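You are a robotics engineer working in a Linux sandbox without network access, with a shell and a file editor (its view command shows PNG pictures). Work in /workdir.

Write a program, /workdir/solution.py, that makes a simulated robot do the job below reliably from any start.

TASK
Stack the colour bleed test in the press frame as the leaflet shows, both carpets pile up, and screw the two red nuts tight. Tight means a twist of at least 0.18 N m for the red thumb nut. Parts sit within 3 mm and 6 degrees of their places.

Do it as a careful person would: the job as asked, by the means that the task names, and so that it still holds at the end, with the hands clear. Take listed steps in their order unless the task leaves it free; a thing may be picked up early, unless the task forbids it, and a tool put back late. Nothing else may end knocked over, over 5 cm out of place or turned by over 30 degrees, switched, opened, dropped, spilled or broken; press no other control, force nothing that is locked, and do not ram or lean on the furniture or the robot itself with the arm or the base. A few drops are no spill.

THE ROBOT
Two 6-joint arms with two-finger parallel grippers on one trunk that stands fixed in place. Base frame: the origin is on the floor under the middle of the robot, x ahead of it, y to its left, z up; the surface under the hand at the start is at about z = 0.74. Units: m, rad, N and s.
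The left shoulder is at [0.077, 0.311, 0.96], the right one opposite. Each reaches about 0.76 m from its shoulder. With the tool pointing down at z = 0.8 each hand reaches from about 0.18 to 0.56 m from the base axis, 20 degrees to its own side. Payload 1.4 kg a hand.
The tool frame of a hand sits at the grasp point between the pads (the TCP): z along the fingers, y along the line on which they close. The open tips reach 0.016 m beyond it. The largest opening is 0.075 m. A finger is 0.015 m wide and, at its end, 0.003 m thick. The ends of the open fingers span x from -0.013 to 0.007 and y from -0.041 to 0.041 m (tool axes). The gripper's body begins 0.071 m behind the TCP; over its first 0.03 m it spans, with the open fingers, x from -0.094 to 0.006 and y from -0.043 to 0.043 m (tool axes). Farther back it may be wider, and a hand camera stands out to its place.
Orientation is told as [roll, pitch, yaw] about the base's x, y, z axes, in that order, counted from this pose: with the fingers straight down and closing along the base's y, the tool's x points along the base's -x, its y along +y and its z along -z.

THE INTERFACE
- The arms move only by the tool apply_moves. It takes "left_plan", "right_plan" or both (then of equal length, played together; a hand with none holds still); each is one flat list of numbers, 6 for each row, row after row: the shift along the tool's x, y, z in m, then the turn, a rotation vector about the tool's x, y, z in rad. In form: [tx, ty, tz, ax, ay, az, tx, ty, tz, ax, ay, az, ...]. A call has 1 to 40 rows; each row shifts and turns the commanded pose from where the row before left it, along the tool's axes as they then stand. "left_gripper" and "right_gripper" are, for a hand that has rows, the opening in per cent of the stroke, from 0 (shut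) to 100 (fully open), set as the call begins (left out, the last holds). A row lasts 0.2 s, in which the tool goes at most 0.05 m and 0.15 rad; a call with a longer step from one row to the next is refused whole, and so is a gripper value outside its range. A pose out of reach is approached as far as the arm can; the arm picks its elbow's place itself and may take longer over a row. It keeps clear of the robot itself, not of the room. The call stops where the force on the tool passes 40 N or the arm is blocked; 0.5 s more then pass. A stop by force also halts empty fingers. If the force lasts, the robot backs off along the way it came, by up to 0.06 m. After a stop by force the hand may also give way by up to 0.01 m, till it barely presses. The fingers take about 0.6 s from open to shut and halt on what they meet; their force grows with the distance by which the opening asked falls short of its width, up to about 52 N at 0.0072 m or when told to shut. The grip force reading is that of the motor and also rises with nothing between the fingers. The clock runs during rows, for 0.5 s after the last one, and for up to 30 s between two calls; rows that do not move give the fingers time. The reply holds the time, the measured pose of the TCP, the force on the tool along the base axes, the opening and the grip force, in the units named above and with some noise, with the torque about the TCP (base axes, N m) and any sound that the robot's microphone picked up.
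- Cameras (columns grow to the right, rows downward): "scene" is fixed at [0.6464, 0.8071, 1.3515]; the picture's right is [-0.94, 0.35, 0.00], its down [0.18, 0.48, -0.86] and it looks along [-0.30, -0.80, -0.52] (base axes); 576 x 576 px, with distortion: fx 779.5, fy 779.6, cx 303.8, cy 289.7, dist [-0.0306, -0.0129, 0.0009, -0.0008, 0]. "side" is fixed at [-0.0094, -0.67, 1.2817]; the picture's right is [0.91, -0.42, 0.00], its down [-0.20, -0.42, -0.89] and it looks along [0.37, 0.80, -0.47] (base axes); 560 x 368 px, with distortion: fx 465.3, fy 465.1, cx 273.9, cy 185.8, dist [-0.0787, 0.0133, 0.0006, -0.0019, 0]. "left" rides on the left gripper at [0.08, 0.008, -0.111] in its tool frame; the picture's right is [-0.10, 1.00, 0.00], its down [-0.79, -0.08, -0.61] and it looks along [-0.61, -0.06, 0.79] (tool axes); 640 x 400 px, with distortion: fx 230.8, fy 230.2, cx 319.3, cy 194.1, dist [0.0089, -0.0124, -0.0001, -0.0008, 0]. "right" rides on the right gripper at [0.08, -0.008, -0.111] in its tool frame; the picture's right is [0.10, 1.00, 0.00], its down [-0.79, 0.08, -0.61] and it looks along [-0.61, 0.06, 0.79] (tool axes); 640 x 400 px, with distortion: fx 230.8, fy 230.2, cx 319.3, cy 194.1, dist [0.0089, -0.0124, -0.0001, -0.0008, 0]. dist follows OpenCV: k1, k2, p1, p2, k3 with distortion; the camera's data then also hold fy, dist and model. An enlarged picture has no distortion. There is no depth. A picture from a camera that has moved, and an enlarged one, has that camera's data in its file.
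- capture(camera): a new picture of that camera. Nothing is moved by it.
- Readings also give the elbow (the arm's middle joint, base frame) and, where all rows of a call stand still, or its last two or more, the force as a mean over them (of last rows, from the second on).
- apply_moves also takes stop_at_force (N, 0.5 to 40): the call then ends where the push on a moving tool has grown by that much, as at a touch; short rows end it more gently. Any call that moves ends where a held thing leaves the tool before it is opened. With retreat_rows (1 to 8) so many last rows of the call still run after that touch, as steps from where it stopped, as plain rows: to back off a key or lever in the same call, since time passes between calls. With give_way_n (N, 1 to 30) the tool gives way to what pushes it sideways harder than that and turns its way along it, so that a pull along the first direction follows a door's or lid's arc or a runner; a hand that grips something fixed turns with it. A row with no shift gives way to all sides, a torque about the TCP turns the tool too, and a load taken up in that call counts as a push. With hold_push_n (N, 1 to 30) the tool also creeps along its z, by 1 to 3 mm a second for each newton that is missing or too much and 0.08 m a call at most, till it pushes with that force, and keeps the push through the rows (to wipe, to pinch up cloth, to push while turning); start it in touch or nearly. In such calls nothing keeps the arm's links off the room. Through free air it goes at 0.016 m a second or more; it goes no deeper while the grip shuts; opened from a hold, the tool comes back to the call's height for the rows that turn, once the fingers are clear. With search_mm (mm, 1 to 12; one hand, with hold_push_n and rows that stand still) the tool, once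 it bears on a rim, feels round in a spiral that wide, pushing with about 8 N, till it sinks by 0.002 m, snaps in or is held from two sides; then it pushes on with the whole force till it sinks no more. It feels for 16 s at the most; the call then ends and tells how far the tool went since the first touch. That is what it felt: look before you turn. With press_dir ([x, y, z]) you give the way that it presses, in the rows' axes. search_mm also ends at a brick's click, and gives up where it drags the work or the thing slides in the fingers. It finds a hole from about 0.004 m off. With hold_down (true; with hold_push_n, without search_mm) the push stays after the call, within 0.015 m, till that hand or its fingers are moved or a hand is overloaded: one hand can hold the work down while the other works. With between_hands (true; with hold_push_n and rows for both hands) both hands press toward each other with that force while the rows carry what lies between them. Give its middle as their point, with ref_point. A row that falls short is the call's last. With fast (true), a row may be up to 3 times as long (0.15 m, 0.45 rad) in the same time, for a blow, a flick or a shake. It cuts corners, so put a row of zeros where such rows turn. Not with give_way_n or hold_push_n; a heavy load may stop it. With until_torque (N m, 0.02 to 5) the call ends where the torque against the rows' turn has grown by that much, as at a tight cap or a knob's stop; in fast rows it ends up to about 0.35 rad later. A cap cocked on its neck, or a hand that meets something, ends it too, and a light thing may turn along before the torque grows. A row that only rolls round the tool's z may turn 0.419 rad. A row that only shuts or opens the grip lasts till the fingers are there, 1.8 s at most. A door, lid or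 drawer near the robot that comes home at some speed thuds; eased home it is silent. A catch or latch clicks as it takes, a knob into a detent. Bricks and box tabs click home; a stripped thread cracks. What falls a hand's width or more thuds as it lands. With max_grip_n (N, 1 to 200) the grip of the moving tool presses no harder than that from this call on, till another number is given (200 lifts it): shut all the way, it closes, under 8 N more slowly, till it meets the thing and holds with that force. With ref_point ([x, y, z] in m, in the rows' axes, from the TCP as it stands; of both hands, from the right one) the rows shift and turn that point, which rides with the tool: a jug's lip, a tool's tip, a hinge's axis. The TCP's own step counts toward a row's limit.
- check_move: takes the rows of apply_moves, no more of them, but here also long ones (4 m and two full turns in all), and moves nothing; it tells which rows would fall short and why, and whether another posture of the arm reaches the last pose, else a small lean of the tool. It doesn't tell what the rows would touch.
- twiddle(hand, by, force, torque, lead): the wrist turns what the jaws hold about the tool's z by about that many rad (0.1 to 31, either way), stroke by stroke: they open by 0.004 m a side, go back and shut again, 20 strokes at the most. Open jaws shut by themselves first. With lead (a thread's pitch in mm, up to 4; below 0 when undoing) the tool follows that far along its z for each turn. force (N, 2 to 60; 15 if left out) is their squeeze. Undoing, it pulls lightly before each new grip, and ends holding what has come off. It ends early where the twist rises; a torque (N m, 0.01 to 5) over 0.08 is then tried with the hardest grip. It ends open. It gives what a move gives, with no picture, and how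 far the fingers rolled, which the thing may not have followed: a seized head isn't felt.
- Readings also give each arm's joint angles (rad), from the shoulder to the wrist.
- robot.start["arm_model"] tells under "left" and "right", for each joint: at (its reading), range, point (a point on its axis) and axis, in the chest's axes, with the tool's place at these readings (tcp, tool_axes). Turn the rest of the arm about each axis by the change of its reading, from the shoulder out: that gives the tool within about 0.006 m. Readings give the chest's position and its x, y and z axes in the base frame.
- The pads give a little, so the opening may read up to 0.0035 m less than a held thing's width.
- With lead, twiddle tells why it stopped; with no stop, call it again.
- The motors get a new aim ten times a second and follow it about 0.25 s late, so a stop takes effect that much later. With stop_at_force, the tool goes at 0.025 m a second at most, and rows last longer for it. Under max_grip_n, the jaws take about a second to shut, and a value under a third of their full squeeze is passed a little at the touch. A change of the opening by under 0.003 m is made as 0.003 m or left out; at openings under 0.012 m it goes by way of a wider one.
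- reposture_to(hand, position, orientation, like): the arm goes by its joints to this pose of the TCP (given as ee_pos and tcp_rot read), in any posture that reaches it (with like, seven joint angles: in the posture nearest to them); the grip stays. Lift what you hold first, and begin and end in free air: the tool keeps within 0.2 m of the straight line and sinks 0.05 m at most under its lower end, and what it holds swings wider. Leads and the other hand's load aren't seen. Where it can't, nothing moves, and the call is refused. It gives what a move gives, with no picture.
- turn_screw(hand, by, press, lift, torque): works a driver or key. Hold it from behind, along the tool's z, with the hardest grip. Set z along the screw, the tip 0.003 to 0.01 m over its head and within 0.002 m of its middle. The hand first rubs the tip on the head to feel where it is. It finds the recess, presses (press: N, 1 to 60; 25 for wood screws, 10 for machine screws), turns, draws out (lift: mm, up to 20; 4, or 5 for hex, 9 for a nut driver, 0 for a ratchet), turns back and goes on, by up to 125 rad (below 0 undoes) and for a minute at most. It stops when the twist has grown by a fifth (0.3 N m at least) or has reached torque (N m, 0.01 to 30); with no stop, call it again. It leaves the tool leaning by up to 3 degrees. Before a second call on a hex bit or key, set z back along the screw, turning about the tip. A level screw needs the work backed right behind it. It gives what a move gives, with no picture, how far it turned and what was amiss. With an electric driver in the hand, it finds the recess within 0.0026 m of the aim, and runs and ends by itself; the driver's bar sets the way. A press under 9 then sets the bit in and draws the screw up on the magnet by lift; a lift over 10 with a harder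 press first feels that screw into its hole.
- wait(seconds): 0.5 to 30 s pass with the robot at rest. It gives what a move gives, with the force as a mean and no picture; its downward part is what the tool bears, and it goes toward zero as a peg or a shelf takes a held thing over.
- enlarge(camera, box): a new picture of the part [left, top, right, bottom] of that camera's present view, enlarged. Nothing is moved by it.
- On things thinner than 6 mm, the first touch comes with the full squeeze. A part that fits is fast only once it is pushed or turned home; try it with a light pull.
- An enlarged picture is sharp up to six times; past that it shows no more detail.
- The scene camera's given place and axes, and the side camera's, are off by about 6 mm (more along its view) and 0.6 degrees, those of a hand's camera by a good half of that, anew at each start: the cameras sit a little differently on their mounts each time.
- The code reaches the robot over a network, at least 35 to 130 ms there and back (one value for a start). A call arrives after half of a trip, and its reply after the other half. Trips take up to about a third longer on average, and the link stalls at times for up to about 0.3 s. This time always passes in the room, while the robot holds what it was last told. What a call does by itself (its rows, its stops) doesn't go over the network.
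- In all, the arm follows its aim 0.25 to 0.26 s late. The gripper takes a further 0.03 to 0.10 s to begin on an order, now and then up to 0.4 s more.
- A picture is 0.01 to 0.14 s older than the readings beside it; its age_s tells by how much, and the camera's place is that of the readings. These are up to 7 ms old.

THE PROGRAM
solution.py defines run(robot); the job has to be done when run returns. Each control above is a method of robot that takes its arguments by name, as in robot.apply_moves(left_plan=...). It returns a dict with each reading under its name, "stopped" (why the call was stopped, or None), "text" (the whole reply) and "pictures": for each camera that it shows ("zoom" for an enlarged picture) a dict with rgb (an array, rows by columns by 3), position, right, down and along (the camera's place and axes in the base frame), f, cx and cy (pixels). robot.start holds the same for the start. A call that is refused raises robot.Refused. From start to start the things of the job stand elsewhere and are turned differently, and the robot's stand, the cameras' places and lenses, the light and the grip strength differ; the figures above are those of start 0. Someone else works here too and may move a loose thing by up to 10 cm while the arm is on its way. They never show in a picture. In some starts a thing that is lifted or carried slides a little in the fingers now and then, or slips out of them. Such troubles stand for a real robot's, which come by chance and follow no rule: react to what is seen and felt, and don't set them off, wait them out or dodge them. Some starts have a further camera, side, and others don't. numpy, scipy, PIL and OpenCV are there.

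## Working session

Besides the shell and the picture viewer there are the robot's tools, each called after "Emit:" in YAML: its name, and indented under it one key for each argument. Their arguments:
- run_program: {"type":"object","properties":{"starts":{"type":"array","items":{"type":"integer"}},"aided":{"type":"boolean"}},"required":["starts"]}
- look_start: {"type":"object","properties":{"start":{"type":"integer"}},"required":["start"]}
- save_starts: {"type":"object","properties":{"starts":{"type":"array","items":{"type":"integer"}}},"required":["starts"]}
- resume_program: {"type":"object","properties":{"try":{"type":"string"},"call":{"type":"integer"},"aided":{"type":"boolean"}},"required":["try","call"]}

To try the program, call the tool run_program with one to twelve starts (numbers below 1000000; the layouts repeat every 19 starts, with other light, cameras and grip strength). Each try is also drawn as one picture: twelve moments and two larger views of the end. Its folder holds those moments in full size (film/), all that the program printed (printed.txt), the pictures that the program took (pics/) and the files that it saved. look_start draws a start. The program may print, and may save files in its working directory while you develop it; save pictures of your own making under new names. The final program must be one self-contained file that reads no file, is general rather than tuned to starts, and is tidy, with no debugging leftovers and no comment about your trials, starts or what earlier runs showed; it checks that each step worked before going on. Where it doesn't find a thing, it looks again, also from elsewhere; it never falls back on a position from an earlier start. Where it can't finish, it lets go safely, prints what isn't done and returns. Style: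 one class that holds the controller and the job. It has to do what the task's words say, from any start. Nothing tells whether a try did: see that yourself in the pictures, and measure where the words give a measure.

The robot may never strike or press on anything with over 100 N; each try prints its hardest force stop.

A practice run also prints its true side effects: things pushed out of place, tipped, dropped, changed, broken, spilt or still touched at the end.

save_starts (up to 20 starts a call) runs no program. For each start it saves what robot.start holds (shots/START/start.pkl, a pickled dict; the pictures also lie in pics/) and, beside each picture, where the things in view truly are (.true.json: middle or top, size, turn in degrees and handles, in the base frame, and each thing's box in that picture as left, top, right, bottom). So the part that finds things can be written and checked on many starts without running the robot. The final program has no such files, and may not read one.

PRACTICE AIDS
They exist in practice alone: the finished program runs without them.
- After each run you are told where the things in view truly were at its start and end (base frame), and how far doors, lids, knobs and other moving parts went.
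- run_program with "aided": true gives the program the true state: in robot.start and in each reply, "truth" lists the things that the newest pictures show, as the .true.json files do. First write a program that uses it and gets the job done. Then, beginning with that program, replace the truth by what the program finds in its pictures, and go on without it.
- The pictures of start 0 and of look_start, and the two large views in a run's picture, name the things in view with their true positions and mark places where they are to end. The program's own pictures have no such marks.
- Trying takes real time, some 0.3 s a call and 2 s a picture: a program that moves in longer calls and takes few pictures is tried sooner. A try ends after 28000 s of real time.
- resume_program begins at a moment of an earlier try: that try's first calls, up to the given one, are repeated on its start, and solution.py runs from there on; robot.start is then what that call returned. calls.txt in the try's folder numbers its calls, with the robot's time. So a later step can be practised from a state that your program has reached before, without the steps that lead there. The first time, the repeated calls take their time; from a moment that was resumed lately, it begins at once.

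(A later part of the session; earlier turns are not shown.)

```bash
cd /workdir && ls && wc -l core.py job_*.py devbase.py && cat core.py
```

```text
cal.py
cal1.pkl
cal2.py
cal3.py
cal4.py
cal5.py
core.py
devbase.py
dv.py
e10.py
e11.py
e12.py
e13.py
e4.py
e5.py
e6.py
e7.py
e8.py
e9.py
ev1.py
free23.pkl
full.py
job_a.py
job_b.py
job_c.py
job_d.py
kin.py
lag2.py
lag3.py
lagdata.py
lg.sh
lib.py
mk.sh
mkset.py
montage.py
old
pics
runs
set23.pkl
shots
solution.py
start0
t10.py
t11.py
t12.py
t13.py
t14.py
t15.py
t16.py
t17.py
t18.py
t19.py
t20.py
t21.py
t8.py
t9.py
truth.py
view
vis0.py
vs.py
  530 core.py
  320 job_a.py
  134 job_b.py
  155 job_c.py
  151 job_d.py
   93 devbase.py
 1383 total
"""Stacks the colour bleed test in its press frame and tightens the two thumb nuts.

The arms' readings are some degrees off, so each arm is calibrated on the press frame with its own
hand camera, and every grasp and placement is steered by fitting shape models to fresh pictures.
"""
from functools import lru_cache
from types import SimpleNamespace

import cv2
import numpy as np
from scipy.ndimage import maximum_filter1d
from scipy.spatial import ConvexHull
from scipy.spatial.transform import Rotation

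# ---------------------------------------------------------------------------------------- geometry

UP = np.array([0.0, 0.0, 1.0])
POINTING_DOWN = np.diag([-1.0, 1.0, -1.0])


def rotation(vector):
    vector = np.asarray(vector, float)
    return Rotation.from_rotvec(vector.reshape(-1, 3)).as_matrix().reshape(vector.shape + (3,))


def rotation_vector(matrix):
    return Rotation.from_matrix(matrix.reshape(-1, 3, 3)).as_rotvec().reshape(matrix.shape[:-1])


def pose(place=(0, 0, 0), axes=np.eye(3)):
    place = np.asarray(place, float)
    result = np.zeros(np.broadcast_shapes(place.shape[:-1], axes.shape[:-2]) + (4, 4))
    result[..., :3, :3], result[..., :3, 3], result[..., 3, 3] = axes, place, 1
    return result


def turn(axis, angle):
    """Pose that turns about the x (0), y (1) or z (2) axis."""
    return pose(axes=rotation(np.multiply.outer(angle, np.eye(3)[axis])))


def inverse(frame):
    axes = np.swapaxes(frame[..., :3, :3], -1, -2)
    return pose(-(axes @ frame[..., :3, 3:])[..., 0], axes)


def carry(frame, points):
    return points @ np.swapaxes(frame[..., :3, :3], -1, -2) + frame[..., None, :3, 3]


def raised(frame, height):
    return pose(np.multiply.outer(height, UP)) @ frame


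def nudged(frame, step):
    return pose(frame[:3, 3] + step[:3], rotation(step[3:]) @ frame[:3, :3])


def offset(frame, origin):
    """Shift and turn, in base axes, that lead from origin to frame."""
    turned = frame[..., :3, :3] @ np.swapaxes(origin[..., :3, :3], -1, -2)
    return np.concatenate([frame[..., :3, 3] - origin[..., :3, 3], rotation_vector(turned)], -1)


def heading(frame):
    return np.arctan2(frame[1, 0], frame[0, 0])


def lean(frame):
    return np.arccos(np.clip(frame[2, 2], -1, 1))


def levelled(frame, height):
    return pose([*frame[:2, 3], height]) @ turn(2, heading(frame))


def points_of(shape):
    return np.vstack([part.points for part in shape])


def box_around(points, margin):
    low, high = points.min(0) - margin, points.max(0) + margin
    return np.array([(x, y, z) for x in (low[0], high[0]) for y in (low[1], high[1]) for z in (low[2], high[2])])


def hand_pose(place, yaw, tilt=0.0):
    """Fingers down, turned by yaw; tilt leans the wrist over to the camera's side."""
    return pose(place) @ turn(2, yaw) @ pose(axes=POINTING_DOWN) @ turn(1, -np.asarray(tilt))


def camera_pose(picture):
    axes = np.array([picture['right'], picture['down'], picture['along']]).T
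    return pose(picture['position'], Rotation.from_matrix(axes).as_matrix())


# -------------------------------------------------------------------------------------- kinematics

def arm_chain(model, chest, side):
    """An arm's joint axes and its tool, with all joints at zero."""
    used = [i for i, (low, high) in enumerate(model['range']) if high > low]
    axes = np.array(model['axis'])[used]
    arm = SimpleNamespace(
        side=side, limits=np.array(model['range'])[used], points=np.array(model['point'])[used] + chest,
        axes=axes / np.linalg.norm(axes, axis=1)[:, None],
        tool=pose(np.add(model['tcp'], chest), Rotation.from_matrix(np.array(model['tool_axes']).T).as_matrix()))
    arm.tool, arm.points, arm.axes = forward(arm, -np.array(model['at'])[used])
    return arm


def forward(arm, joints):
    """Tool pose, joint points and joint axes at these joint angles."""
    chain, points, axes = pose(np.zeros(joints.shape[:-1] + (3,))), [], []
    for i in range(6):
        points.append(carry(chain, arm.points[i][None])[..., 0, :])
        axes.append(chain[..., :3, :3] @ arm.axes[i])
        turned = rotation(joints[..., i, None] * arm.axes[i])
        chain = chain @ pose(arm.points[i] - turned @ arm.points[i], turned)
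    return chain @ arm.tool, np.stack(points, -2), np.stack(axes, -2)


def backward(arm, tool):
    """Joint angles, elbow up, for a tool pose. Out of reach the elbow comes out straight."""
    base, shoulder, elbow, wrist, swivel, roll = arm.points
    upper, fore = elbow[2] - shoulder[2], np.hypot(*(wrist - elbow)[[0, 2]])
    x, z = tool[..., :3, 0], tool[..., :3, 2]
    centre = (tool[..., :3, 3] - abs(arm.tool[1, 3] - base[1]) * z - (arm.tool[0, 3] - roll[0]) * x
              - [base[0], base[1], shoulder[2]])
    azimuth = np.arctan2(centre[..., 1], centre[..., 0])
    across = np.stack([-np.sin(azimuth), np.cos(azimuth), 0 * azimuth], -1)
    pitch = np.arctan2((z * np.cross(across, UP)).sum(-1), z[..., 2]) % (2 * np.pi)
    out = np.hypot(centre[..., 0], centre[..., 1]) - (shoulder[0] - base[0]) - (swivel[2] - wrist[2]) * np.sin(pitch)
    high = centre[..., 2] - (swivel[2] - wrist[2]) * np.cos(pitch)
    bend = np.arccos(np.clip((out ** 2 + high ** 2 - upper ** 2 - fore ** 2) / (2 * upper * fore), -1, 1))
    second = np.arctan2(out, high) - np.arctan2(fore * np.sin(bend), upper + fore * np.cos(bend))
    third = bend + np.arctan2(elbow[0] - wrist[0], wrist[2] - elbow[2])
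    hinge = np.cross(across, z)
    twist = np.arctan2((np.cross(x, hinge) * z).sum(-1), (x * hinge).sum(-1))
    swing = np.arcsin(np.clip((z * across).sum(-1), -1, 1))
    return np.stack([-arm.side * azimuth, second, third, pitch - second - third,
                     np.pi / 2 + arm.side * swing, arm.side * twist], -1)


def joints_for(arm, tool):
    joints = backward(arm, tool)
    return 2 * joints - backward(arm, forward(arm, joints)[0])


def within_reach(arm, joints, margin=0.06):
    return (((joints > arm.limits[:, 0] + margin) & (joints < arm.limits[:, 1] - margin)).all(-1)
            & (joints[..., 2] > 0.42 + margin) & (joints[..., 2] < 2.6))


def paced(arm, knots, speed):
    """Joint angles, one set a row, along straight legs between knots, with a soft start and end."""
    fine = np.vstack([knots[:1]] + [np.linspace(a, b, 9)[1:] for a, b in zip(knots, knots[1:])])
    tools = forward(arm, fine)[0]
    steps = offset(tools[1:], tools[:-1])
    lengths = np.maximum(np.linalg.norm(steps[:, :3], axis=1) / speed, np.linalg.norm(steps[:, 3:], axis=1) / 0.125)
    along = np.r_[0, np.cumsum(lengths + 1e-9)]
    count = int(np.ceil(along[-1])) + 2 * (along[-1] > 2)
    pace = np.minimum(np.minimum(np.arange(count) + 1, count - np.arange(count)) / 3, 1)
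    marks = np.cumsum(pace) / pace.sum() * along[-1]
    return np.stack([np.interp(marks, along, column) for column in fine.T], 1)


def gravity_torques(arm, joints, payload):
    tool, points, axes = forward(arm, joints)
    masses = [(1.2, points[..., 2, :], 2), (1.0, points[..., 3, :], 3),
              (1.1, carry(tool, np.array([[-0.04, 0, -0.13]]))[..., 0, :], 6), (payload, tool[..., :3, 3], 6)]
    torques = np.zeros(joints.shape)
    for mass, place, borne_by in masses:
        levers = (np.cross(UP, place[..., None, :] - points) * axes).sum(-1)
        torques[..., :borne_by] += (9.81 * np.asarray(mass)[..., None] * levers)[..., :borne_by]
    return torques


MIDDLE_POSTURE = np.array([0.4, 0.7, 1.3, 0.8, 1.5, 0.0])


def corrected(arm, errors, joints, ways, payload):
    """The true tool pose, given the joints' zeros, gains, flex and backlash, and the gripper's and arm's seats."""
    zeros, gains, flex, backlash, seat, foot = np.split(errors, 6, -1)
    true_joints = (joints + zeros + gains * (joints - MIDDLE_POSTURE) + flex * gravity_torques(arm, joints, payload)
                   - backlash * ways)
    foot = pose(arm.points[0] + foot[..., :3], rotation(foot[..., 3:])) @ pose(-arm.points[0])
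    return foot @ forward(arm, true_joints)[0] @ pose(seat[..., :3], rotation(seat[..., 3:]))


# ------------------------------------------------------------------------------------------ shapes

NOTHING, DARK, METAL, RED, BLUE, AMBER, FELT, PLAIN, HAND = range(9)


def solid(corners, material, weight=1.0, spacing=0.003, above=-1.0):
    """A convex solid: its planes, and samples of those edges that lie higher than `above`."""
    corners = np.array(corners, float)
    hull = ConvexHull(corners)
    normals, samples = hull.equations[:, :3], [np.zeros((0, 13))]
    for i, triangle in enumerate(hull.simplices):
        for k, j in enumerate(hull.neighbors[i]):
            if j > i and normals[i] @ normals[j] < 1 - 1e-6:
                a, b = corners[np.delete(triangle, k)]
                length = np.linalg.norm(b - a)
                count = max(1, round(length / spacing))
                shared = np.r_[(b - a) / length, normals[i], normals[j], weight * min(1, 2 * length / count / spacing)]
                samples.append(np.c_[a + np.outer((np.arange(count) + 0.5) / count, b - a), np.tile(shared, (count, 1))])
    samples = np.vstack(samples)
    return SimpleNamespace(points=np.vstack([corners[::1 + len(corners) // 32], samples[::1 + len(samples) // 120, :3]]),
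                           planes=np.unique(hull.equations.round(6), axis=0), material=material,
                           edges=samples[(samples[:, 2] > above) & (samples[:, 12] > 0)])


def block(xs, ys, zs, material, **options):
    return solid([(x, y, z) for x in xs for y in ys for z in zs], material, **options)


def slab(half_width, half_length, zs, material, x=0.0, **options):
    return block((x - half_width, x + half_width), (-half_length, half_length), zs, material, **options)


def drum(radii, zs, material, y=0.0, sides=32, **options):
    """A round solid with one radius, or with a radius for each height."""
    angles = np.arange(sides) * 2 * np.pi / sides
    return solid([(r * np.cos(a), y + r * np.sin(a), z) for r, z in np.broadcast(radii, zs) for a in angles], material, **options)


PLATE_TOP, GUIDE_TOP, THREAD_TOP, STUD_TOP, STUD_Y = 0.015, 0.051, 0.070, 0.086, 0.072
BAR_THICKNESS, BAR_TOP = 0.01, 0.062
TIP = 0.016
OPENING = 0.075


def frame_shape():
    shape, floor = [slab(0.0415, 0.0893, (0, 0.0145), METAL, spacing=0.005, above=0.0144)], 0.0157
    for end in (1, -1):
        shape.append(block((-0.0267, 0.0267), (end * 0.0512, end * 0.0548), (floor, GUIDE_TOP), DARK))
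        for side in (1, -1):
            shape.append(block((side * 0.0233, side * 0.0267), (end * 0.0374, end * 0.0548), (floor, GUIDE_TOP), DARK))
        shape.append(drum((0.0039, 0.0039, 0.003), (floor, 0.0845, STUD_TOP), METAL, end * STUD_Y, sides=20, weight=0.7))
    return shape


def carpet_shape(colour):
    return [slab(0.021, 0.0487, (0.0035, 0.0083), colour, spacing=0.002), slab(0.022, 0.05, (0, 0.003), PLAIN, weight=0)]


def plate_shape():
    return [slab(0.0218, 0.0496, (0.0006, 0.0059), AMBER, spacing=0.002)]


def felt_shape(width=0.044):
    return [slab(width / 2, 0.05, (0, 0.0057), FELT, spacing=0.002)]


def bar_shape():
    top = BAR_THICKNESS - 0.0001
    return [slab(0.0219, 0.0879, (0.0006, top), METAL), drum(0.005, (top, 0.0272), METAL, sides=20, weight=0.4)] + [
        drum(0.0048, (top - 1e-4, top + 5e-5), DARK, end * STUD_Y, sides=20, weight=2, above=top) for end in (1, -1)]


def load_shape():
    return [drum(0.0248, (0.0008, 0.0402), DARK, sides=64), drum(0.008, (0.0402, 0.0512), DARK),
            drum(0.0117, (0.0512, 0.0616), DARK)]


def nut_shape():
    return [drum(0.0138, (0.008, 0.0198), RED, sides=48, spacing=0.0015), drum(0.0084, (0.0007, 0.008), RED),
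            drum(0.0044, (0.0197, 0.01985), DARK, sides=24, above=0.0198, spacing=0.0015)]


FINGER = [(0.0, -0.004, 0.0, 0.00285), (0.025, -0.026, 0.00035, 0.0075), (0.072, -0.064, 0.003, 0.027)]


def finger_shape(opening, material, margin=0.0, cut=0.0, **options):
    """Both fingers, cut short by some length. FINGER lists height over the tip, back edge, inner face and outer face."""
    shape = []
    for side in (1, -1):
        rings = [[(x, side * (y + opening / 2), TIP - max(height, cut) + margin) for x in (0.006 + margin, back - margin)
                  for y in (inner - margin, outer + margin)] for height, back, inner, outer in FINGER]
        shape += [solid(low + high, material, **options) for low, high in zip(rings, rings[1:])]
    return shape


@lru_cache(maxsize=64)
def hand_shape(opening, margin=0.0, cut=0.0):
    return finger_shape(opening, HAND, margin, cut, spacing=0.004) + [
        slab(0.035 + margin, opening / 2 + 0.026, (-0.072, -0.056), HAND, x=-0.029, spacing=0.008),
        slab(0.05 + margin, 0.044, (-0.2, -0.071), HAND, x=-0.044, spacing=0.015),
        block((0, 0.097), (-0.021, 0.021), (-0.128, -0.098), HAND, spacing=0.008)]


def finger_tips(opening):
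    return np.array([(x, y, TIP) for x in (0.006, FINGER[0][1]) for y in (opening / 2, -opening / 2)])


def distance(shape, points):
    return np.min([(points @ part.planes[:, :3].T + part.planes[:, 3]).max(-1).min(-1) for part in shape], 0)


def clearance(shape, places, scene, most=0.05):
    """The least gap between a shape at each of some poses and a scene of (shape, pose) pairs."""
    gaps, own = np.full(len(places), most), points_of(shape)
    for other, place in scene:
        relative, theirs = inverse(place) @ places, points_of(other)
        moved = carry(relative, own)
        near = ((moved.max(1) > theirs.min(0) - most) & (moved.min(1) < theirs.max(0) + most)).all(1)
        if near.any():
            gaps[near] = np.min([gaps[near], distance(other, moved[near]),
                                 distance(shape, carry(inverse(relative[near]), theirs))], 0)
    return gaps


# ------------------------------------------------------------------------------------------ vision

EDGE_SIGNS = {AMBER: (0, 0, -1), BLUE: (0, 0, 1), RED: (0, 1, 0), DARK: (-1, 0, 0)}


def prepared(picture, camera, blinds):
    """An undistorted picture in channels of brightness, redness and blueness, with its camera and the robot's parts."""
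    lens = np.array([[picture['f'], 0, picture['cx']], [0, picture.get('fy', picture['f']), picture['cy']], [0, 0, 1]])
    rgb = np.ascontiguousarray(picture['rgb'])
    if picture.get('dist') is not None:
        rgb = cv2.undistort(rgb, lens, np.array(picture['dist'], float))
    red, green, blue = cv2.split(cv2.GaussianBlur(rgb.astype(np.float32), (0, 0), 0.8))
    total = red + green + blue + 30
    channels = cv2.merge([total / 3, 2 * (red - green) / total, 3 * (blue - (red + green) / 2) / total])
    tints = cv2.merge([np.log(total / 3), np.log((red + 8) / (green + 8)), np.log((blue + 8) / (green + 8))])
    return SimpleNamespace(rgb=rgb, channels=channels, tints=tints, focal=lens[[0, 1], [0, 1]], centre=lens[:2, 2],
                           camera=camera, blinds=blinds)


def pixels(view, points):
    local = carry(inverse(view.camera), points)
    return local[:, :2] / np.maximum(local[:, 2:], 1e-3) * view.focal + view.centre, local[:, 2]


def inside(view, spots, border=3):
    return ((spots > border) & (spots < np.array(view.rgb.shape[1::-1]) - 1 - border)).all(-1)


def sample(image, spots):
    spots = spots.astype(np.float32)
    return cv2.remap(image, spots[..., 0], spots[..., 1], cv2.INTER_LINEAR, borderMode=cv2.BORDER_REPLICATE)


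def cast(view, scene, spots):
    """Depth, material and surface normal met at each pixel, in a scene of (shape, pose) pairs."""
    rays = np.c_[(spots - view.centre) / view.focal, np.ones(len(spots))] @ view.camera[:3, :3].T
    depth, material, normal = np.full(len(rays), np.inf), np.zeros(len(rays), int), np.zeros((len(rays), 3))
    for shape, place in scene:
        eye, local = carry(inverse(place), view.camera[None, :3, 3])[0], rays @ place[:3, :3]
        for part in shape:
            rate = local @ part.planes[:, :3].T + 1e-12
            crossing = -(part.planes @ np.r_[eye, 1]) / rate
            entries = np.where(rate < 0, crossing, -np.inf)
            entry = entries.max(1)
            hit = (entry > 0) & (entry < depth) & (entry < np.where(rate < 0, np.inf, crossing).min(1))
            depth[hit], material[hit] = entry[hit], part.material
            normal[hit] = part.planes[entries[hit].argmax(1), :3]
    return depth, material, normal


def outline(view, shape, place, others):
    """The edge points of a shape that the view should show, and how they move with the shape's pose."""
    edges = np.vstack([part.edges for part in shape])
    to_eye = carry(inverse(place), view.camera[None, :3, 3]) - edges[:, :3]
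    first, second = (to_eye * edges[:, 6:9]).sum(1) > 0, (to_eye * edges[:, 9:12]).sum(1) > 0
    edges = edges[(first != second) | (first & ((edges[:, 6:9] * edges[:, 9:12]).sum(1) < 0.8))]
    points = carry(place, edges[:, :3])
    spots, depth = pixels(view, points)
    along = pixels(view, points + 1e-4 * edges[:, 3:6] @ place[:3, :3].T)[0] - spots
    length = np.linalg.norm(along, axis=1) + 1e-9
    normals = np.c_[-along[:, 1], along[:, 0]] / length[:, None]
    weights = edges[:, 12] * np.clip(length * depth / (1e-4 * view.focal[0]), 0, 1)
    scene = [(shape, place)] + others + view.blinds
    met, material, face = (a.reshape((3, len(spots)) + a.shape[1:]) for a in cast(
        view, scene, np.vstack([spots - 1.5 * normals, spots + 1.5 * normals, spots])))
    creased = ((face[0] * face[1]).sum(1) < 0.8) & np.isin(material[0], (METAL, FELT))
    keep = (inside(view, spots) & (depth > 0.02) & (met[2] > depth - 0.001) & (material != HAND).all(0)
            & ((material[0] != material[1]) | creased))
    slope = np.c_[normals * view.focal, -(normals * (spots - view.centre)).sum(1)] / depth[:, None]
    slope = slope @ view.camera[:3, :3].T
    return SimpleNamespace(view=view, spots=spots[keep], normals=normals[keep], sides=material[:2, keep],
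                           weights=weights[keep], slopes=np.c_[slope, np.cross(points - place[:3, 3], slope)][keep])


def outlines(views, shape, place, others):
    """The outlines in those views that show a shape, with all their points' slopes and weights."""
    lines = [line for line in (outline(view, shape, place, others) for view in views) if len(line.spots) >= 10]
    return (lines, np.vstack([np.zeros((0, 6))] + [line.slopes for line in lines]),
            np.concatenate([[]] + [line.weights + 1e-9 for line in lines]))


def edge_strengths(line, reach):
    """How much each pixel across each outline point looks like the expected edge."""
    steps = np.arange(-reach - 1, reach + 2)[None, :, None] * line.normals[:, None]
    along = line.normals[:, ::-1] * [1, -1]
    strips = sum(sample(line.view.channels, (line.spots + k * along)[:, None] + steps) for k in (-2, 0, 2)) / 3
    change = strips[:, 2:] - strips[:, :-2]
    change[..., 0] *= 1.7 / (cv2.blur(strips[..., 0], (15, 1))[:, 1:-1] + 10)
    strengths = np.linalg.norm(change, axis=2)
    for material, sign in EDGE_SIGNS.items():
        for side, way in zip(line.sides, (-1, 1)):
            strengths[side == material] = np.maximum(0, way * change[side == material] @ np.array(sign, np.float32))
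    return strengths


def edge_candidates(strengths):
    """Offsets and merits of the four clearest edges across each outline point."""
    middle = strengths[:, 1:-1]
    peaks = np.where((middle > strengths[:, :-2]) & (middle >= strengths[:, 2:]), middle, 0)
    rows, best = np.arange(len(peaks))[:, None], np.argsort(-peaks, 1)[:, :4]
    before, at, after = (strengths[rows, best + k] for k in range(3))
    shift = np.clip(0.5 * (before - after) / np.minimum(before - 2 * at + after, -1e-9), -0.5, 0.5)
    height = peaks[rows, best]
    merit = (height / (height + 0.05)) ** 2 * np.sqrt(height / (height[:, :1] + 1e-9))
    return best + 1 + shift - strengths.shape[1] // 2, merit


def spread(shift, turned, axes=np.eye(3)):
    """Square root of a pose's covariance, from its deviations along and about some axes."""
    result = np.zeros((6, 6))
    result[:3, :3], result[3:, 3:] = axes * shift, axes * turned
    return result


def hunt(views, shape, place, others, doubt):
    """The pose, among many drawn from the doubt about it, whose outline lies best on edges."""
    lines, slopes, weights = outlines(views, shape, place, others)
    if not lines:
        return place
    pick, random = slice(None, None, 1 + len(weights) // 300), np.random.default_rng(0)
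    slopes = slopes[pick] @ doubt
    reach = int(np.clip(3 * np.linalg.norm(slopes, axis=1).max(), 5, 150))
    strengths = np.vstack([edge_strengths(line, reach) for line in lines])[pick]
    strengths = strengths / (strengths + 0.15)
    best = np.zeros((1, 6))
    for width, keep in zip(np.geomspace(1.1, 0.06, 6), (100, 60, 40, 20, 10, 1)):
        tries = np.vstack([best, best[random.integers(len(best), size=3000)] + random.normal(0, width, (3000, 6))])
        slack = 1 + 2 * int(width * reach / 15)
        widened = cv2.blur(maximum_filter1d(strengths, slack, axis=1), (slack + 2, 1))
        found = np.take_along_axis(widened, np.clip((slopes @ tries.T).round().astype(int) + reach, 0, 2 * reach), 1)
        best = tries[np.argsort(0.003 * (tries ** 2).sum(1) - np.average(found, 0, weights[pick]))[:keep]]
    return nudged(place, doubt @ best[0])


def fit(views, shape, guess, others, doubt):
    """Fits a shape's pose to some views. The score is the share of its outline found on edges."""
    place = hunt(views, shape, guess, others, doubt)
    if np.linalg.norm(offset(place, guess) * [1, 1, 1, 0.05, 0.05, 0.05]) > 0.004:
        place = hunt(views, shape, place, others, doubt / 3)
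    prior = np.linalg.inv(doubt @ doubt.T)
    for reach in (7, 4, 2.5):
        lines, slopes, weights = outlines(views, shape, place, others)
        if not lines:
            return SimpleNamespace(pose=guess, score=0.0, information=np.zeros((6, 6)))
        offsets, merits = edge_candidates(np.vstack([edge_strengths(line, int(1.5 * reach) + 2) for line in lines]))
        step, drift = np.zeros(6), offset(place, guess)
        for width in np.geomspace(0.7 * reach, 0.35 * reach, 6):
            odds = merits * np.exp(-0.5 * ((offsets - (slopes @ step)[:, None]) / width) ** 2)
            support = odds.sum(1) / (odds.sum(1) + 0.1)
            aims = (odds * offsets).sum(1) / (odds.sum(1) + 1e-12)
            pull = slopes.T * weights * support * 0.2 / width ** 2
            information = pull @ slopes
            step = np.linalg.solve(information + prior, pull @ aims - prior @ drift)
        place = nudged(place, step)
    return SimpleNamespace(pose=place, score=np.average(support, weights=weights), information=information)


def best_of(fits):
    return max(fits, key=lambda found: found.score, default=SimpleNamespace(score=0.0))


GRID_STEP = 0.003
GRID = np.stack(np.meshgrid(np.arange(0.13, 0.8, GRID_STEP), np.arange(-0.48, 0.48, GRID_STEP), indexing='ij'), -1)


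def top_view(view, height):
    """A view's tints on a level grid at some height, and where on the grid they can be seen."""
    spots, depth = pixels(view, np.c_[GRID.reshape(-1, 2), np.full(GRID[..., 0].size, height)])
    spots, depth = spots.reshape(GRID.shape), depth.reshape(GRID.shape[:2])
    if not hasattr(view, 'free'):
        coarse = np.stack(np.meshgrid(*(np.arange(2, size, 4) for size in view.rgb.shape[1::-1])), -1)
        hidden = cast(view, view.blinds, coarse.reshape(-1, 2))[1].reshape(coarse.shape[:2]) == HAND
        view.free = cv2.resize(1 - cv2.dilate(hidden.astype(np.float32), None, iterations=2), view.rgb.shape[1::-1])
    return sample(view.tints, spots), inside(view, spots) & (depth > 0.02) & (sample(view.free, spots) > 0.9)


def likeness(tints, colour):
    return np.exp(-0.5 * (((tints - colour[0]) / colour[1]) ** 2).sum(-1) ** 2 / 4)


def oblong_probes(half_width, half_length):
    """Probe points within an oblong, and in a group outside each of its sides."""
    marks = np.linspace(-1, 1, 5)
    inner = [(x * (half_width - 0.005), y * (half_length - 0.006)) for x in marks[::2] for y in marks]
    outer = [[(side * (half_width + 0.007), 0.8 * half_length * mark) for mark in marks] for side in (1, -1)] + [
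        [(0.7 * half_width * mark, side * (half_length + 0.007)) for mark in marks] for side in (1, -1)]
    return np.array(inner), np.array(outer), np.radians(np.arange(-90, 90, 4))


def ring_probes(inner_radius, outer_radius):
    ring = np.stack([np.cos(np.arange(16) * np.pi / 8), np.sin(np.arange(16) * np.pi / 8)], 1)
    return ring * inner_radius, ring[None] * outer_radius, np.zeros(1)


def candidates(views, kind, foot, count=4):
    """The places where the views, laid over each other, best show a kind of thing standing at some height."""
    total, weight = np.zeros(GRID.shape[:2]), np.full(GRID.shape[:2], 1e-6)
    for view in views:
        tints, seen = top_view(view, foot + kind.top)
        share = seen / (((GRID - view.camera[:2, 3]) ** 2).sum(-1) + 0.05) ** 2
        total, weight = total + share * likeness(tints - view.table, kind.colour), weight + share
    merged = np.where(weight > 1e-3, total / weight, 0.3).astype(np.float32)
    cells = np.argwhere(cv2.blur(merged * (weight > 1e-3), (7, 7)) > 0.35)[:, ::-1]
    cells = cells[::1 + len(cells) // 30000]
    if not len(cells):
        return []
    inner, outer, yaws = kind.probes
    scores = []
    for yaw in yaws:
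        values = [sample(merged, cells[:, None] + (points @ turn(2, yaw)[:2, :2].T)[:, ::-1] / GRID_STEP).mean(1)
                  for points in [inner, *outer]]
        scores.append(values[0] - 0.5 * np.max(values[1:], 0) - 0.5 * np.mean(values[1:], 0))
    places, best, found = GRID[cells[:, 1], cells[:, 0]], np.max(scores, 0), []
    while len(found) < count and best.max() > 0.25:
        i = best.argmax()
        found.append((best[i], pose([*places[i], foot]) @ turn(2, yaws[np.argmax(scores, 0)[i]])))
        best = np.where(np.linalg.norm(places - places[i], axis=1) < 0.027, 0, best)
    return found
```

```bash
cd /workdir && cat job_a.py
```

```text
# --------------------------------------------------------------------------------------------- job

TABLE = 0.74
REST_TOP = 0.012
WRIST_RADIUS = 0.07
JOINT_STIFFNESS = np.array([80.0, 80, 80, 40, 20, 20])
ARM_ERRORS = np.r_[[0] * 12, [0, 0.001, 0, 0.015, 0.025, 0], [0.002, 0.001, 0, 0, 0.001, 0], [0] * 9, [0, -0.008, 0]]
ARM_DOUBT = np.r_[[0.03, 0.02, 0.025, 0.04, 0.03, 0.05], [0.007] * 6, [0, 0.002, 0.004, 0.015, 0.015, 0.005],
                  [0.001] * 6, [0.001] * 3, [0.006] * 3, [0.002] * 3, [0.007, 0.007, 0]]
FRAME_DOUBT = np.array([0.05, 0.05, 0.002, 0, 0, 0.2])
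FRAME_VIEWS = [(0, 0, 0, 0.17), (40, 15, 0, 0.16), (20, 25, 0.7, 0.18), (-10, 10, -0.8, 0.18), (-45, -10, 0, 0.14),
               (-45, 35, 0, 0.16), (-90, 5, 0.6, 0.17), (-90, 30, 0, 0.17), (-90, 15, 0, 0.13)]
TABLE_VIEWS = [(0.42, 0.20, 0.96, 0, 10), (0.37, 0.02, 0.95, -70, 15), (0.33, 0.24, 0.95, -90, 5), (0.30, 0.18, 0.94, 0, -8)]


def kind(name, shape, colour, latitude, top, probes, **more):
    return SimpleNamespace(name=name, shape=shape, colour=np.array([colour, latitude]), top=top, probes=probes,
                           hover=points_of(shape)[:, 2].max() + 0.03, **more)


PAD = dict(probes=oblong_probes(0.022, 0.05), width=0.044, grip_foot=0.001, grip_force=14, mass=0.0, symmetry=2,
           grip_yaws=np.radians([90, 270]), grip_shifts=np.arange(-3, 4) * 0.008, feet=(REST_TOP, 0))
ROUND = dict(grip_yaws=np.arange(24) * np.pi / 12, grip_shifts=np.zeros(1), feet=(0,))
FRAME = kind('press frame', frame_shape(), (-0.3, -0.06, 0.16), (1.1, 0.07, 0.055), 0.014, oblong_probes(0.042, 0.09))
LEAFLET = kind('leaflet', [solid([(x, y, z) for x, z in ((0, 0), (0.193, 0.265), (0.193, 0)) for y in (-0.6, 0.6)], PLAIN,
                                 spacing=0.05)], (0.25, -0.06, 0.12), (0.4, 0.07, 0.05), 0.0,
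               (np.array([(x, y) for x in (0.003, 0.009) for y in np.linspace(-0.18, 0.18, 13)]),
                np.array([[(-0.005, y) for y in np.linspace(-0.18, 0.18, 13)]]), np.radians(np.arange(-24, 25, 1.5))))
RED_CARPET = kind('red carpet', carpet_shape(RED), (-0.8, 0.55, 0.16), (0.45, 0.2, 0.09), 0.01, **PAD)
BLUE_CARPET = kind('blue carpet', carpet_shape(BLUE), (-0.7, -0.17, 0.53), (0.5, 0.12, 0.16), 0.01, **PAD)
FELT_PAD = kind('white felt', felt_shape(), (0.3, -0.06, 0.125), (0.3, 0.07, 0.045), 0.006, **PAD)
AMBER_PLATE = kind('amber plate', plate_shape(), (-0.12, 0.17, -0.85), (0.45, 0.15, 0.3), 0.006, **PAD)
BAR = kind('pressure bar', bar_shape(), (0.15, -0.07, 0.17), (0.45, 0.07, 0.06), BAR_THICKNESS, oblong_probes(0.022, 0.088),
           width=0.01, grip_foot=BAR_THICKNESS + 0.003, grip_force=40, mass=0.17, symmetry=2, **ROUND)
LOAD = kind('press load', load_shape(), (-0.95, -0.06, 0.16), (0.4, 0.09, 0.1), 0.04, ring_probes(0.018, 0.034),
            width=0.05, grip_foot=0.012, grip_force=200, mass=0.65, symmetry=24, **ROUND)
NUT = kind('thumb nut', nut_shape(), (-0.4, 0.78, 0.04), (0.45, 0.28, 0.1), 0.02, ring_probes(0.009, 0.021),
           width=0.028, grip_foot=0.004, grip_force=20, mass=0.0, symmetry=24, **ROUND)
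# The leaflet's order: each part, its seat's y and z in the frame, and the height of the guides, studs or peg that take it.
STACK = [(RED_CARPET, 0, PLATE_TOP, GUIDE_TOP), (FELT_PAD, 0, 0.025, GUIDE_TOP), (AMBER_PLATE, 0, 0.031, GUIDE_TOP),
         (BLUE_CARPET, 0, 0.037, GUIDE_TOP), (FELT_PAD, 0, 0.0465, GUIDE_TOP), (BAR, 0, BAR_TOP - BAR_THICKNESS, STUD_TOP),
         (LOAD, 0, BAR_TOP, BAR_TOP + 0.02), (NUT, STUD_Y, THREAD_TOP, STUD_TOP), (NUT, -STUD_Y, THREAD_TOP, STUD_TOP)]
FREE_TURNS = 6.7
TIGHT = 0.35
ATTEMPTS = 8
RAILS = [block((-0.04, 0.04), (end * 0.03, end * 0.04), (0, REST_TOP), PLAIN, spacing=0.01) for end in (1, -1)]
LINK = [slab(0.05, 0.05, (-0.05, 0.05), HAND, spacing=0.05)]


class Trouble(Exception):
    """A step did not work out."""


class BleedTestJob:
    def __init__(self, robot):
        self.robot, self.reading = robot, robot.start
        self.hands = [self.new_hand('left', 1), self.new_hand('right', -1)]
        self.frame = self.frame_guess = None
        self.things = [SimpleNamespace(kind=part, shape=part.shape, target=pose((0, y, z)), entry=rim - z, pose=None,
                                       lost=True, seat=None, turns=0.0) for part, y, z, rim in STACK]
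        self.table = ([block((0, 1), (-1, 1), (TABLE - 0.2, TABLE), PLAIN, spacing=1)], np.eye(4))
        self.trunk = ([block((-0.1, 0.145), (-0.41, 0.41), (0.793, 0.858), HAND, spacing=0.01)], np.eye(4))
        self.leaflet, self.rails = [], []

    def new_hand(self, name, side):
        start = self.robot.start
        hand = SimpleNamespace(
            name=name, side=side, arm=arm_chain(start['arm_model'][name], start['chest position'], side),
            errors=ARM_ERRORS, sightings=[], ways=np.zeros(6), payload=0.0, held=None, grip=None, opening=OPENING,
            parked=False)
        hand.command = hand.goal = self.read_pose(hand)
        hand.joints = joints_for(hand.arm, hand.command)
        hand.mount = hand.stated_mount = inverse(hand.command) @ camera_pose(start['pictures'][name])
        return hand

    def other(self, hand):
        return self.hands[hand is self.hands[0]]

    # ----------------------------------------------------------------------------- the arms' true poses

    def read_pose(self, hand):
        axes = Rotation.from_euler('xyz', self.reading[hand.name + '_tcp_rot']).as_matrix() @ POINTING_DOWN
        return pose(self.reading[hand.name + '_ee_pos'], axes)

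    def note_pose(self, hand, read):
        """Takes over a pose read from the motors, and tells how far the tool has moved."""
        before, hand.joints = hand.joints, joints_for(hand.arm, read)
        hand.ways = np.clip(hand.ways + (hand.joints - before) / 0.002, -1, 1)
        return np.linalg.norm(read[:3, 3] - forward(hand.arm, before)[0][:3, 3])

    def tool(self, hand, joints=None):
        """Where the tool truly is at these joint readings, or at the present ones."""
        return corrected(hand.arm, hand.errors, hand.joints if joints is None else joints, hand.ways, hand.payload)

    def aim(self, hand, tool):
        """The joint readings that put the tool truly at this pose."""
        joints = wanted = backward(hand.arm, tool)
        for _ in range(4):
            joints = joints + wanted - backward(hand.arm, self.tool(hand, joints))
        return joints

    def calibrate(self):
        """Fits both arms' errors and the frame's pose to all sightings of the frame."""
        doubt, count = np.r_[FRAME_DOUBT, ARM_DOUBT, ARM_DOUBT], len(ARM_DOUBT)
        expected = np.r_[np.zeros(6), ARM_ERRORS, ARM_ERRORS]

        def misfits(errors):
            frames = pose(self.frame_guess[:3, 3] + errors[:, :3], rotation(errors[:, 3:6]) @ self.frame_guess[:3, :3])
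            parts = []
            for i, hand in enumerate(self.hands):
                if hand.sightings:
                    joints, ways, seen, whitening = map(np.array, zip(*hand.sightings))
                    own = errors[:, None, 6 + i * count:6 + (i + 1) * count]
                    found = corrected(hand.arm, own, joints, ways, 0.0) @ hand.mount @ seen
                    parts.append((whitening @ offset(found, frames[:, None])[..., None])[..., 0])
            return np.concatenate(parts, 1)

        scaled = np.r_[offset(self.frame, self.frame_guess), self.hands[0].errors, self.hands[1].errors]
        scaled = (scaled - expected) / np.maximum(doubt, 1e-9)
        for round_ in range(4):
            values = misfits(expected + (scaled + 1e-3 * np.eye(len(doubt) + 1, len(doubt), -1)) * doubt)
            trust = 1 / np.sqrt(1 + (round_ > 1) * (values[0] ** 2).sum(1, keepdims=True) / 25)
            slopes = ((values[1:] - values[0]) * trust).reshape(len(doubt), -1) / 1e-3
            scaled -= np.linalg.solve(slopes @ slopes.T + np.eye(len(doubt)), slopes @ (values[0] * trust).ravel() + scaled)
        frame_step, self.hands[0].errors, self.hands[1].errors = np.split(expected + scaled * doubt, [6, 6 + count])
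        self.frame = nudged(self.frame_guess, frame_step)

    # ------------------------------------------------------------------------------------------ moving

    def note(self, hand, reading):
        self.reading, hand.opening = reading, reading[hand.name + '_gripper_width']
        return self.note_pose(hand, self.read_pose(hand))

    def send(self, hand, commands, opening=None, **options):
        """Leads the commanded pose through these poses. Tells whether the call ran to its end."""
        steps = inverse(np.concatenate([hand.command[None], commands[:-1]])) @ commands
        options[hand.name + '_plan'] = np.c_[steps[:, :3, 3], rotation_vector(steps[:, :3, :3])].ravel().tolist()
        if opening is not None:
            options[hand.name + '_gripper'] = float(np.clip(100 * opening / OPENING, 0, 100))
        self.note(hand, self.robot.apply_moves(**options))
        finished = not self.reading['stopped'] and 'out of reach' not in self.reading['text']
        hand.command = commands[-1] if finished else self.read_pose(hand)
        hand.parked = False
        if 'left the tool' in (self.reading['stopped'] or ''):
            self.note(hand, self.robot.wait(seconds=1.5))
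        self.check_held(hand)
        return finished

    def check_held(self, hand):
        if hand.held and hand.opening < 0.7 * hand.held.kind.width:
            raise Trouble(f'the {self.forget_held(hand).kind.name} slipped out of the fingers')

    def forget_held(self, hand):
        thing = hand.held
        thing.pose, thing.shape, hand.held, hand.payload = self.place_of(thing), thing.kind.shape, None, 0.0
        return thing

    def squeeze(self, hand, opening, **options):
        self.send(hand, hand.command[None], opening, **options)

    def follow(self, hand, path, speed=0.03, **options):
        """Moves through a list of joint readings, allowing for the sag under the payload."""
        path = np.atleast_2d(path)
        sag = (gravity_torques(hand.arm, path, hand.payload) - gravity_torques(hand.arm, path, 0.0)) / JOINT_STIFFNESS
        knots = np.vstack([joints_for(hand.arm, hand.command), path - sag])
        commands = forward(hand.arm, paced(hand.arm, knots, speed))[0]
        hand.goal = self.tool(hand, path[-1])
        return all(self.send(hand, rows, **options) for rows in np.array_split(commands, 1 + len(commands) // 40))

    def step(self, hand, goal, gain=0.7, speed=0.01, **options):
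        """Moves straight to a near goal, making up for a share of the lag behind the last goal."""
        change = offset(goal, hand.goal) + gain * offset(hand.goal, self.tool(hand))
        joints = joints_for(hand.arm, hand.command)
        end = joints + self.aim(hand, nudged(self.tool(hand), change)) - hand.joints
        hand.goal = goal
        return self.send(hand, forward(hand.arm, paced(hand.arm, np.array([joints, end]), speed))[0], **options)

    def wiggle(self, hand, radius):
        """Circles about the commanded pose with a slight twist, so that what the hand holds can slip home."""
        angles = np.arange(1, 25) * np.pi / 6
        swell = radius * np.minimum(1, 2 * np.sin(angles / 4))
        circle = np.c_[np.cos(angles), np.sin(angles), np.zeros((24, 3)), 3 * np.sin(1.5 * angles)] * swell[:, None]
        self.send(hand, np.array([nudged(hand.command, point) for point in circle]))

    # ------------------------------------------------------------------------------------------ seeing

    def snap(self, hand, points=None):
        """A picture from the hand's camera at rest, enlarged on some points if they are given."""
        for _ in range(4):
            if self.note(hand, self.robot.wait(seconds=0.5)) < 0.0008:
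                break
        self.check_held(hand)
        if points is None:
            picture = self.robot.capture(camera=hand.name)['pictures'][hand.name]
        else:
            lens = self.robot.start['pictures'][hand.name]
            local = carry(inverse(self.tool(hand) @ hand.mount), points)
            spots = local[:, :2] / np.maximum(local[:, 2:], 0.02) * lens['f'] + [lens['cx'], lens['cy']]
            size = np.array(lens['rgb'].shape[1::-1])
            low, high = np.clip(spots.min(0) - 8, 0, size), np.clip(spots.max(0) + 8, 0, size)
            half = size * max(((high - low) / size).max(), 0.3) / 2
            middle = np.clip((low + high) / 2, half, size - half)
            box = np.r_[middle - half, middle + half].round().astype(int).tolist()
            picture = self.robot.enlarge(camera=hand.name, box=box)['pictures']['zoom']
        self.note_pose(hand, camera_pose(picture) @ inverse(hand.stated_mount))
        return prepared(picture, self.tool(hand) @ hand.mount, self.blinds())

    def close_up(self, hand, shape, place, margin):
        return self.snap(hand, carry(place, box_around(points_of(shape), margin)))

    def overview(self, hand):
        """A whole picture, ready to be searched for things."""
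        view = self.snap(hand)
        tints, seen = top_view(view, TABLE)
        bare = seen & (abs(GRID[..., 0] - 0.39) < 0.11) & (abs(GRID[..., 1]) < 0.33)
        view.table = np.median(tints[bare if bare.sum() > 500 else seen], 0)
        return view

    def place_of(self, thing):
        for hand in self.hands:
            if hand.held is thing:
                return self.tool(hand) @ hand.grip
        if thing.seat is not None:
            return self.frame @ thing.seat
        return None if thing.lost else thing.pose

    def parts(self, without=None):
        """Shapes and poses of the frame and of all parts whose places are known."""
        listed = [(FRAME, FRAME.shape, self.frame)] + [(t, t.shape, self.place_of(t)) for t in self.things]
        return [(shape, place) for item, shape, place in listed if item is not without and place is not None]

    def blinds(self):
        """The parts of the robot that can hide things from a camera."""
        return [self.trunk] + [(hand_shape(hand.opening, 0.0015), self.tool(hand)) for hand in self.hands if not hand.parked]

    def sight_fingers(self, hand):
        """Where the fingers lie from where the camera's mount puts them, in tool axes."""
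        shape = finger_shape(hand.opening, DARK, spacing=0.0015, above=-0.04)
        view = self.snap(hand, carry(self.tool(hand), box_around(np.vstack([part.edges[:, :3] for part in shape]), 0.004)))
        view.blinds = []
        found = fit([view], shape, self.tool(hand), [], spread([0.003] * 3, [0.003] * 3))
        return (inverse(self.tool(hand)) @ found.pose)[:3, 3]

    # ------------------------------------------------------------------------------------- first looks

    def station(self, hand, place, yaw, tilt, sight=(0, 0, 0)):
        """Goes where a line of sight from the tool meets a place, leaning over further if the reach needs it."""
        for more in range(0, 31, 5):
            turned = hand_pose(place, np.radians(yaw) * hand.side, np.radians(tilt + more))
            away = turned[:3, :3] @ [sight[0], sight[1] * hand.side, 1]
            joints = self.aim(hand, pose(away * sight[2] / away[2]) @ turned)
            if within_reach(hand.arm, joints) and self.room(hand, joints[None], hand_shape(OPENING), self.obstacles()) > 0.015:
                self.travel(hand, self.tool(hand, joints), opening=OPENING)
                return True
        return False

    def tour(self, hand):
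        """Yields views of the table from several places."""
        for x, y, z, yaw, tilt in TABLE_VIEWS:
            if self.station(hand, (x, y * hand.side, z), yaw, tilt):
                yield self.overview(hand)

    def find_frame(self, hand):
        for view in self.tour(hand):
            best = best_of(fit([view], FRAME.shape, place, [], spread([0.012] * 3, [0.04, 0.04, 0.08]))
                           for _, place in candidates([view], FRAME, TABLE))
            if best.score > 0.7:
                return best.pose
        raise Trouble(f'the {hand.name} camera did not find the press frame')

    def learn_arm(self, hand):
        """Looks at the frame from several sides, to calibrate the arm and its camera."""
        fingers, expected = [], self.find_frame(hand)
        if self.frame is None:
            self.frame = self.frame_guess = levelled(expected, TABLE)
        if abs(offset(expected, self.frame)[5]) > np.pi / 2:
            expected = expected @ turn(2, np.pi)
        for yaw, tilt, aside, height in FRAME_VIEWS:
            if not self.station(hand, [*expected[:2, 3], TABLE], yaw, tilt, (0.3, aside, height)):
                continue
            wide = 1 / (1 + len(hand.sightings)) ** 0.6
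            view = self.close_up(hand, FRAME.shape, expected, 0.02 * wide)
            found = fit([view], FRAME.shape, expected, [], spread([0.012 * wide] * 3, [0.04 * wide] * 3))
            if found.score > 0.7:
                covariance = np.linalg.inv(found.information + np.eye(6)) + np.diag([0.0003 ** 2] * 3 + [0.002 ** 2] * 3)
                hand.sightings.append((hand.joints, hand.ways, inverse(view.camera) @ found.pose,
                                       np.linalg.inv(np.linalg.cholesky(covariance))))
                self.calibrate()
                expected = self.frame
            if len(fingers) < 3:
                fingers.append(self.sight_fingers(hand))
        if len(hand.sightings) < 4:
            raise Trouble(f'the {hand.name} camera could not make out the press frame')
        hand.mount = pose(-np.median(fingers, 0)) @ hand.mount
        self.calibrate()

    def survey(self):
        """Calibrates the arms, and notes where the parts, their rests and the leaflet stand."""
        views = []
        for hand in self.hands:
            self.learn_arm(hand)
            views += self.tour(hand)
            self.leaflet = [(LEAFLET.shape, place) for _, place in candidates(views, LEAFLET, TABLE, 1)]
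        for thing in self.things:
            for place in self.likely_places(thing, views, thing.kind.feet[:1])[:1]:
                thing.pose, thing.lost = place, False
                if thing.kind.feet[0] == REST_TOP:
                    self.rails.append((RAILS, raised(place, -REST_TOP)))
        left, right = self.things[-2:]
        if not right.lost and left.pose[1, 3] < right.pose[1, 3]:
            left.pose, right.pose = right.pose, left.pose

    def likely_places(self, thing, views, feet):
        """Places that look like the thing and are taken neither by another part nor by the leaflet."""
        found = sorted((item for foot in feet for item in candidates(views, thing.kind, TABLE + foot)), key=lambda item: -item[0])
        taken = self.parts(thing) + self.leaflet
        return [place for _, place in found
                if all(distance(shape, carry(inverse(other), raised(place, 0.003)[None, :3, 3])) > 0.005 for shape, other in taken)]
```

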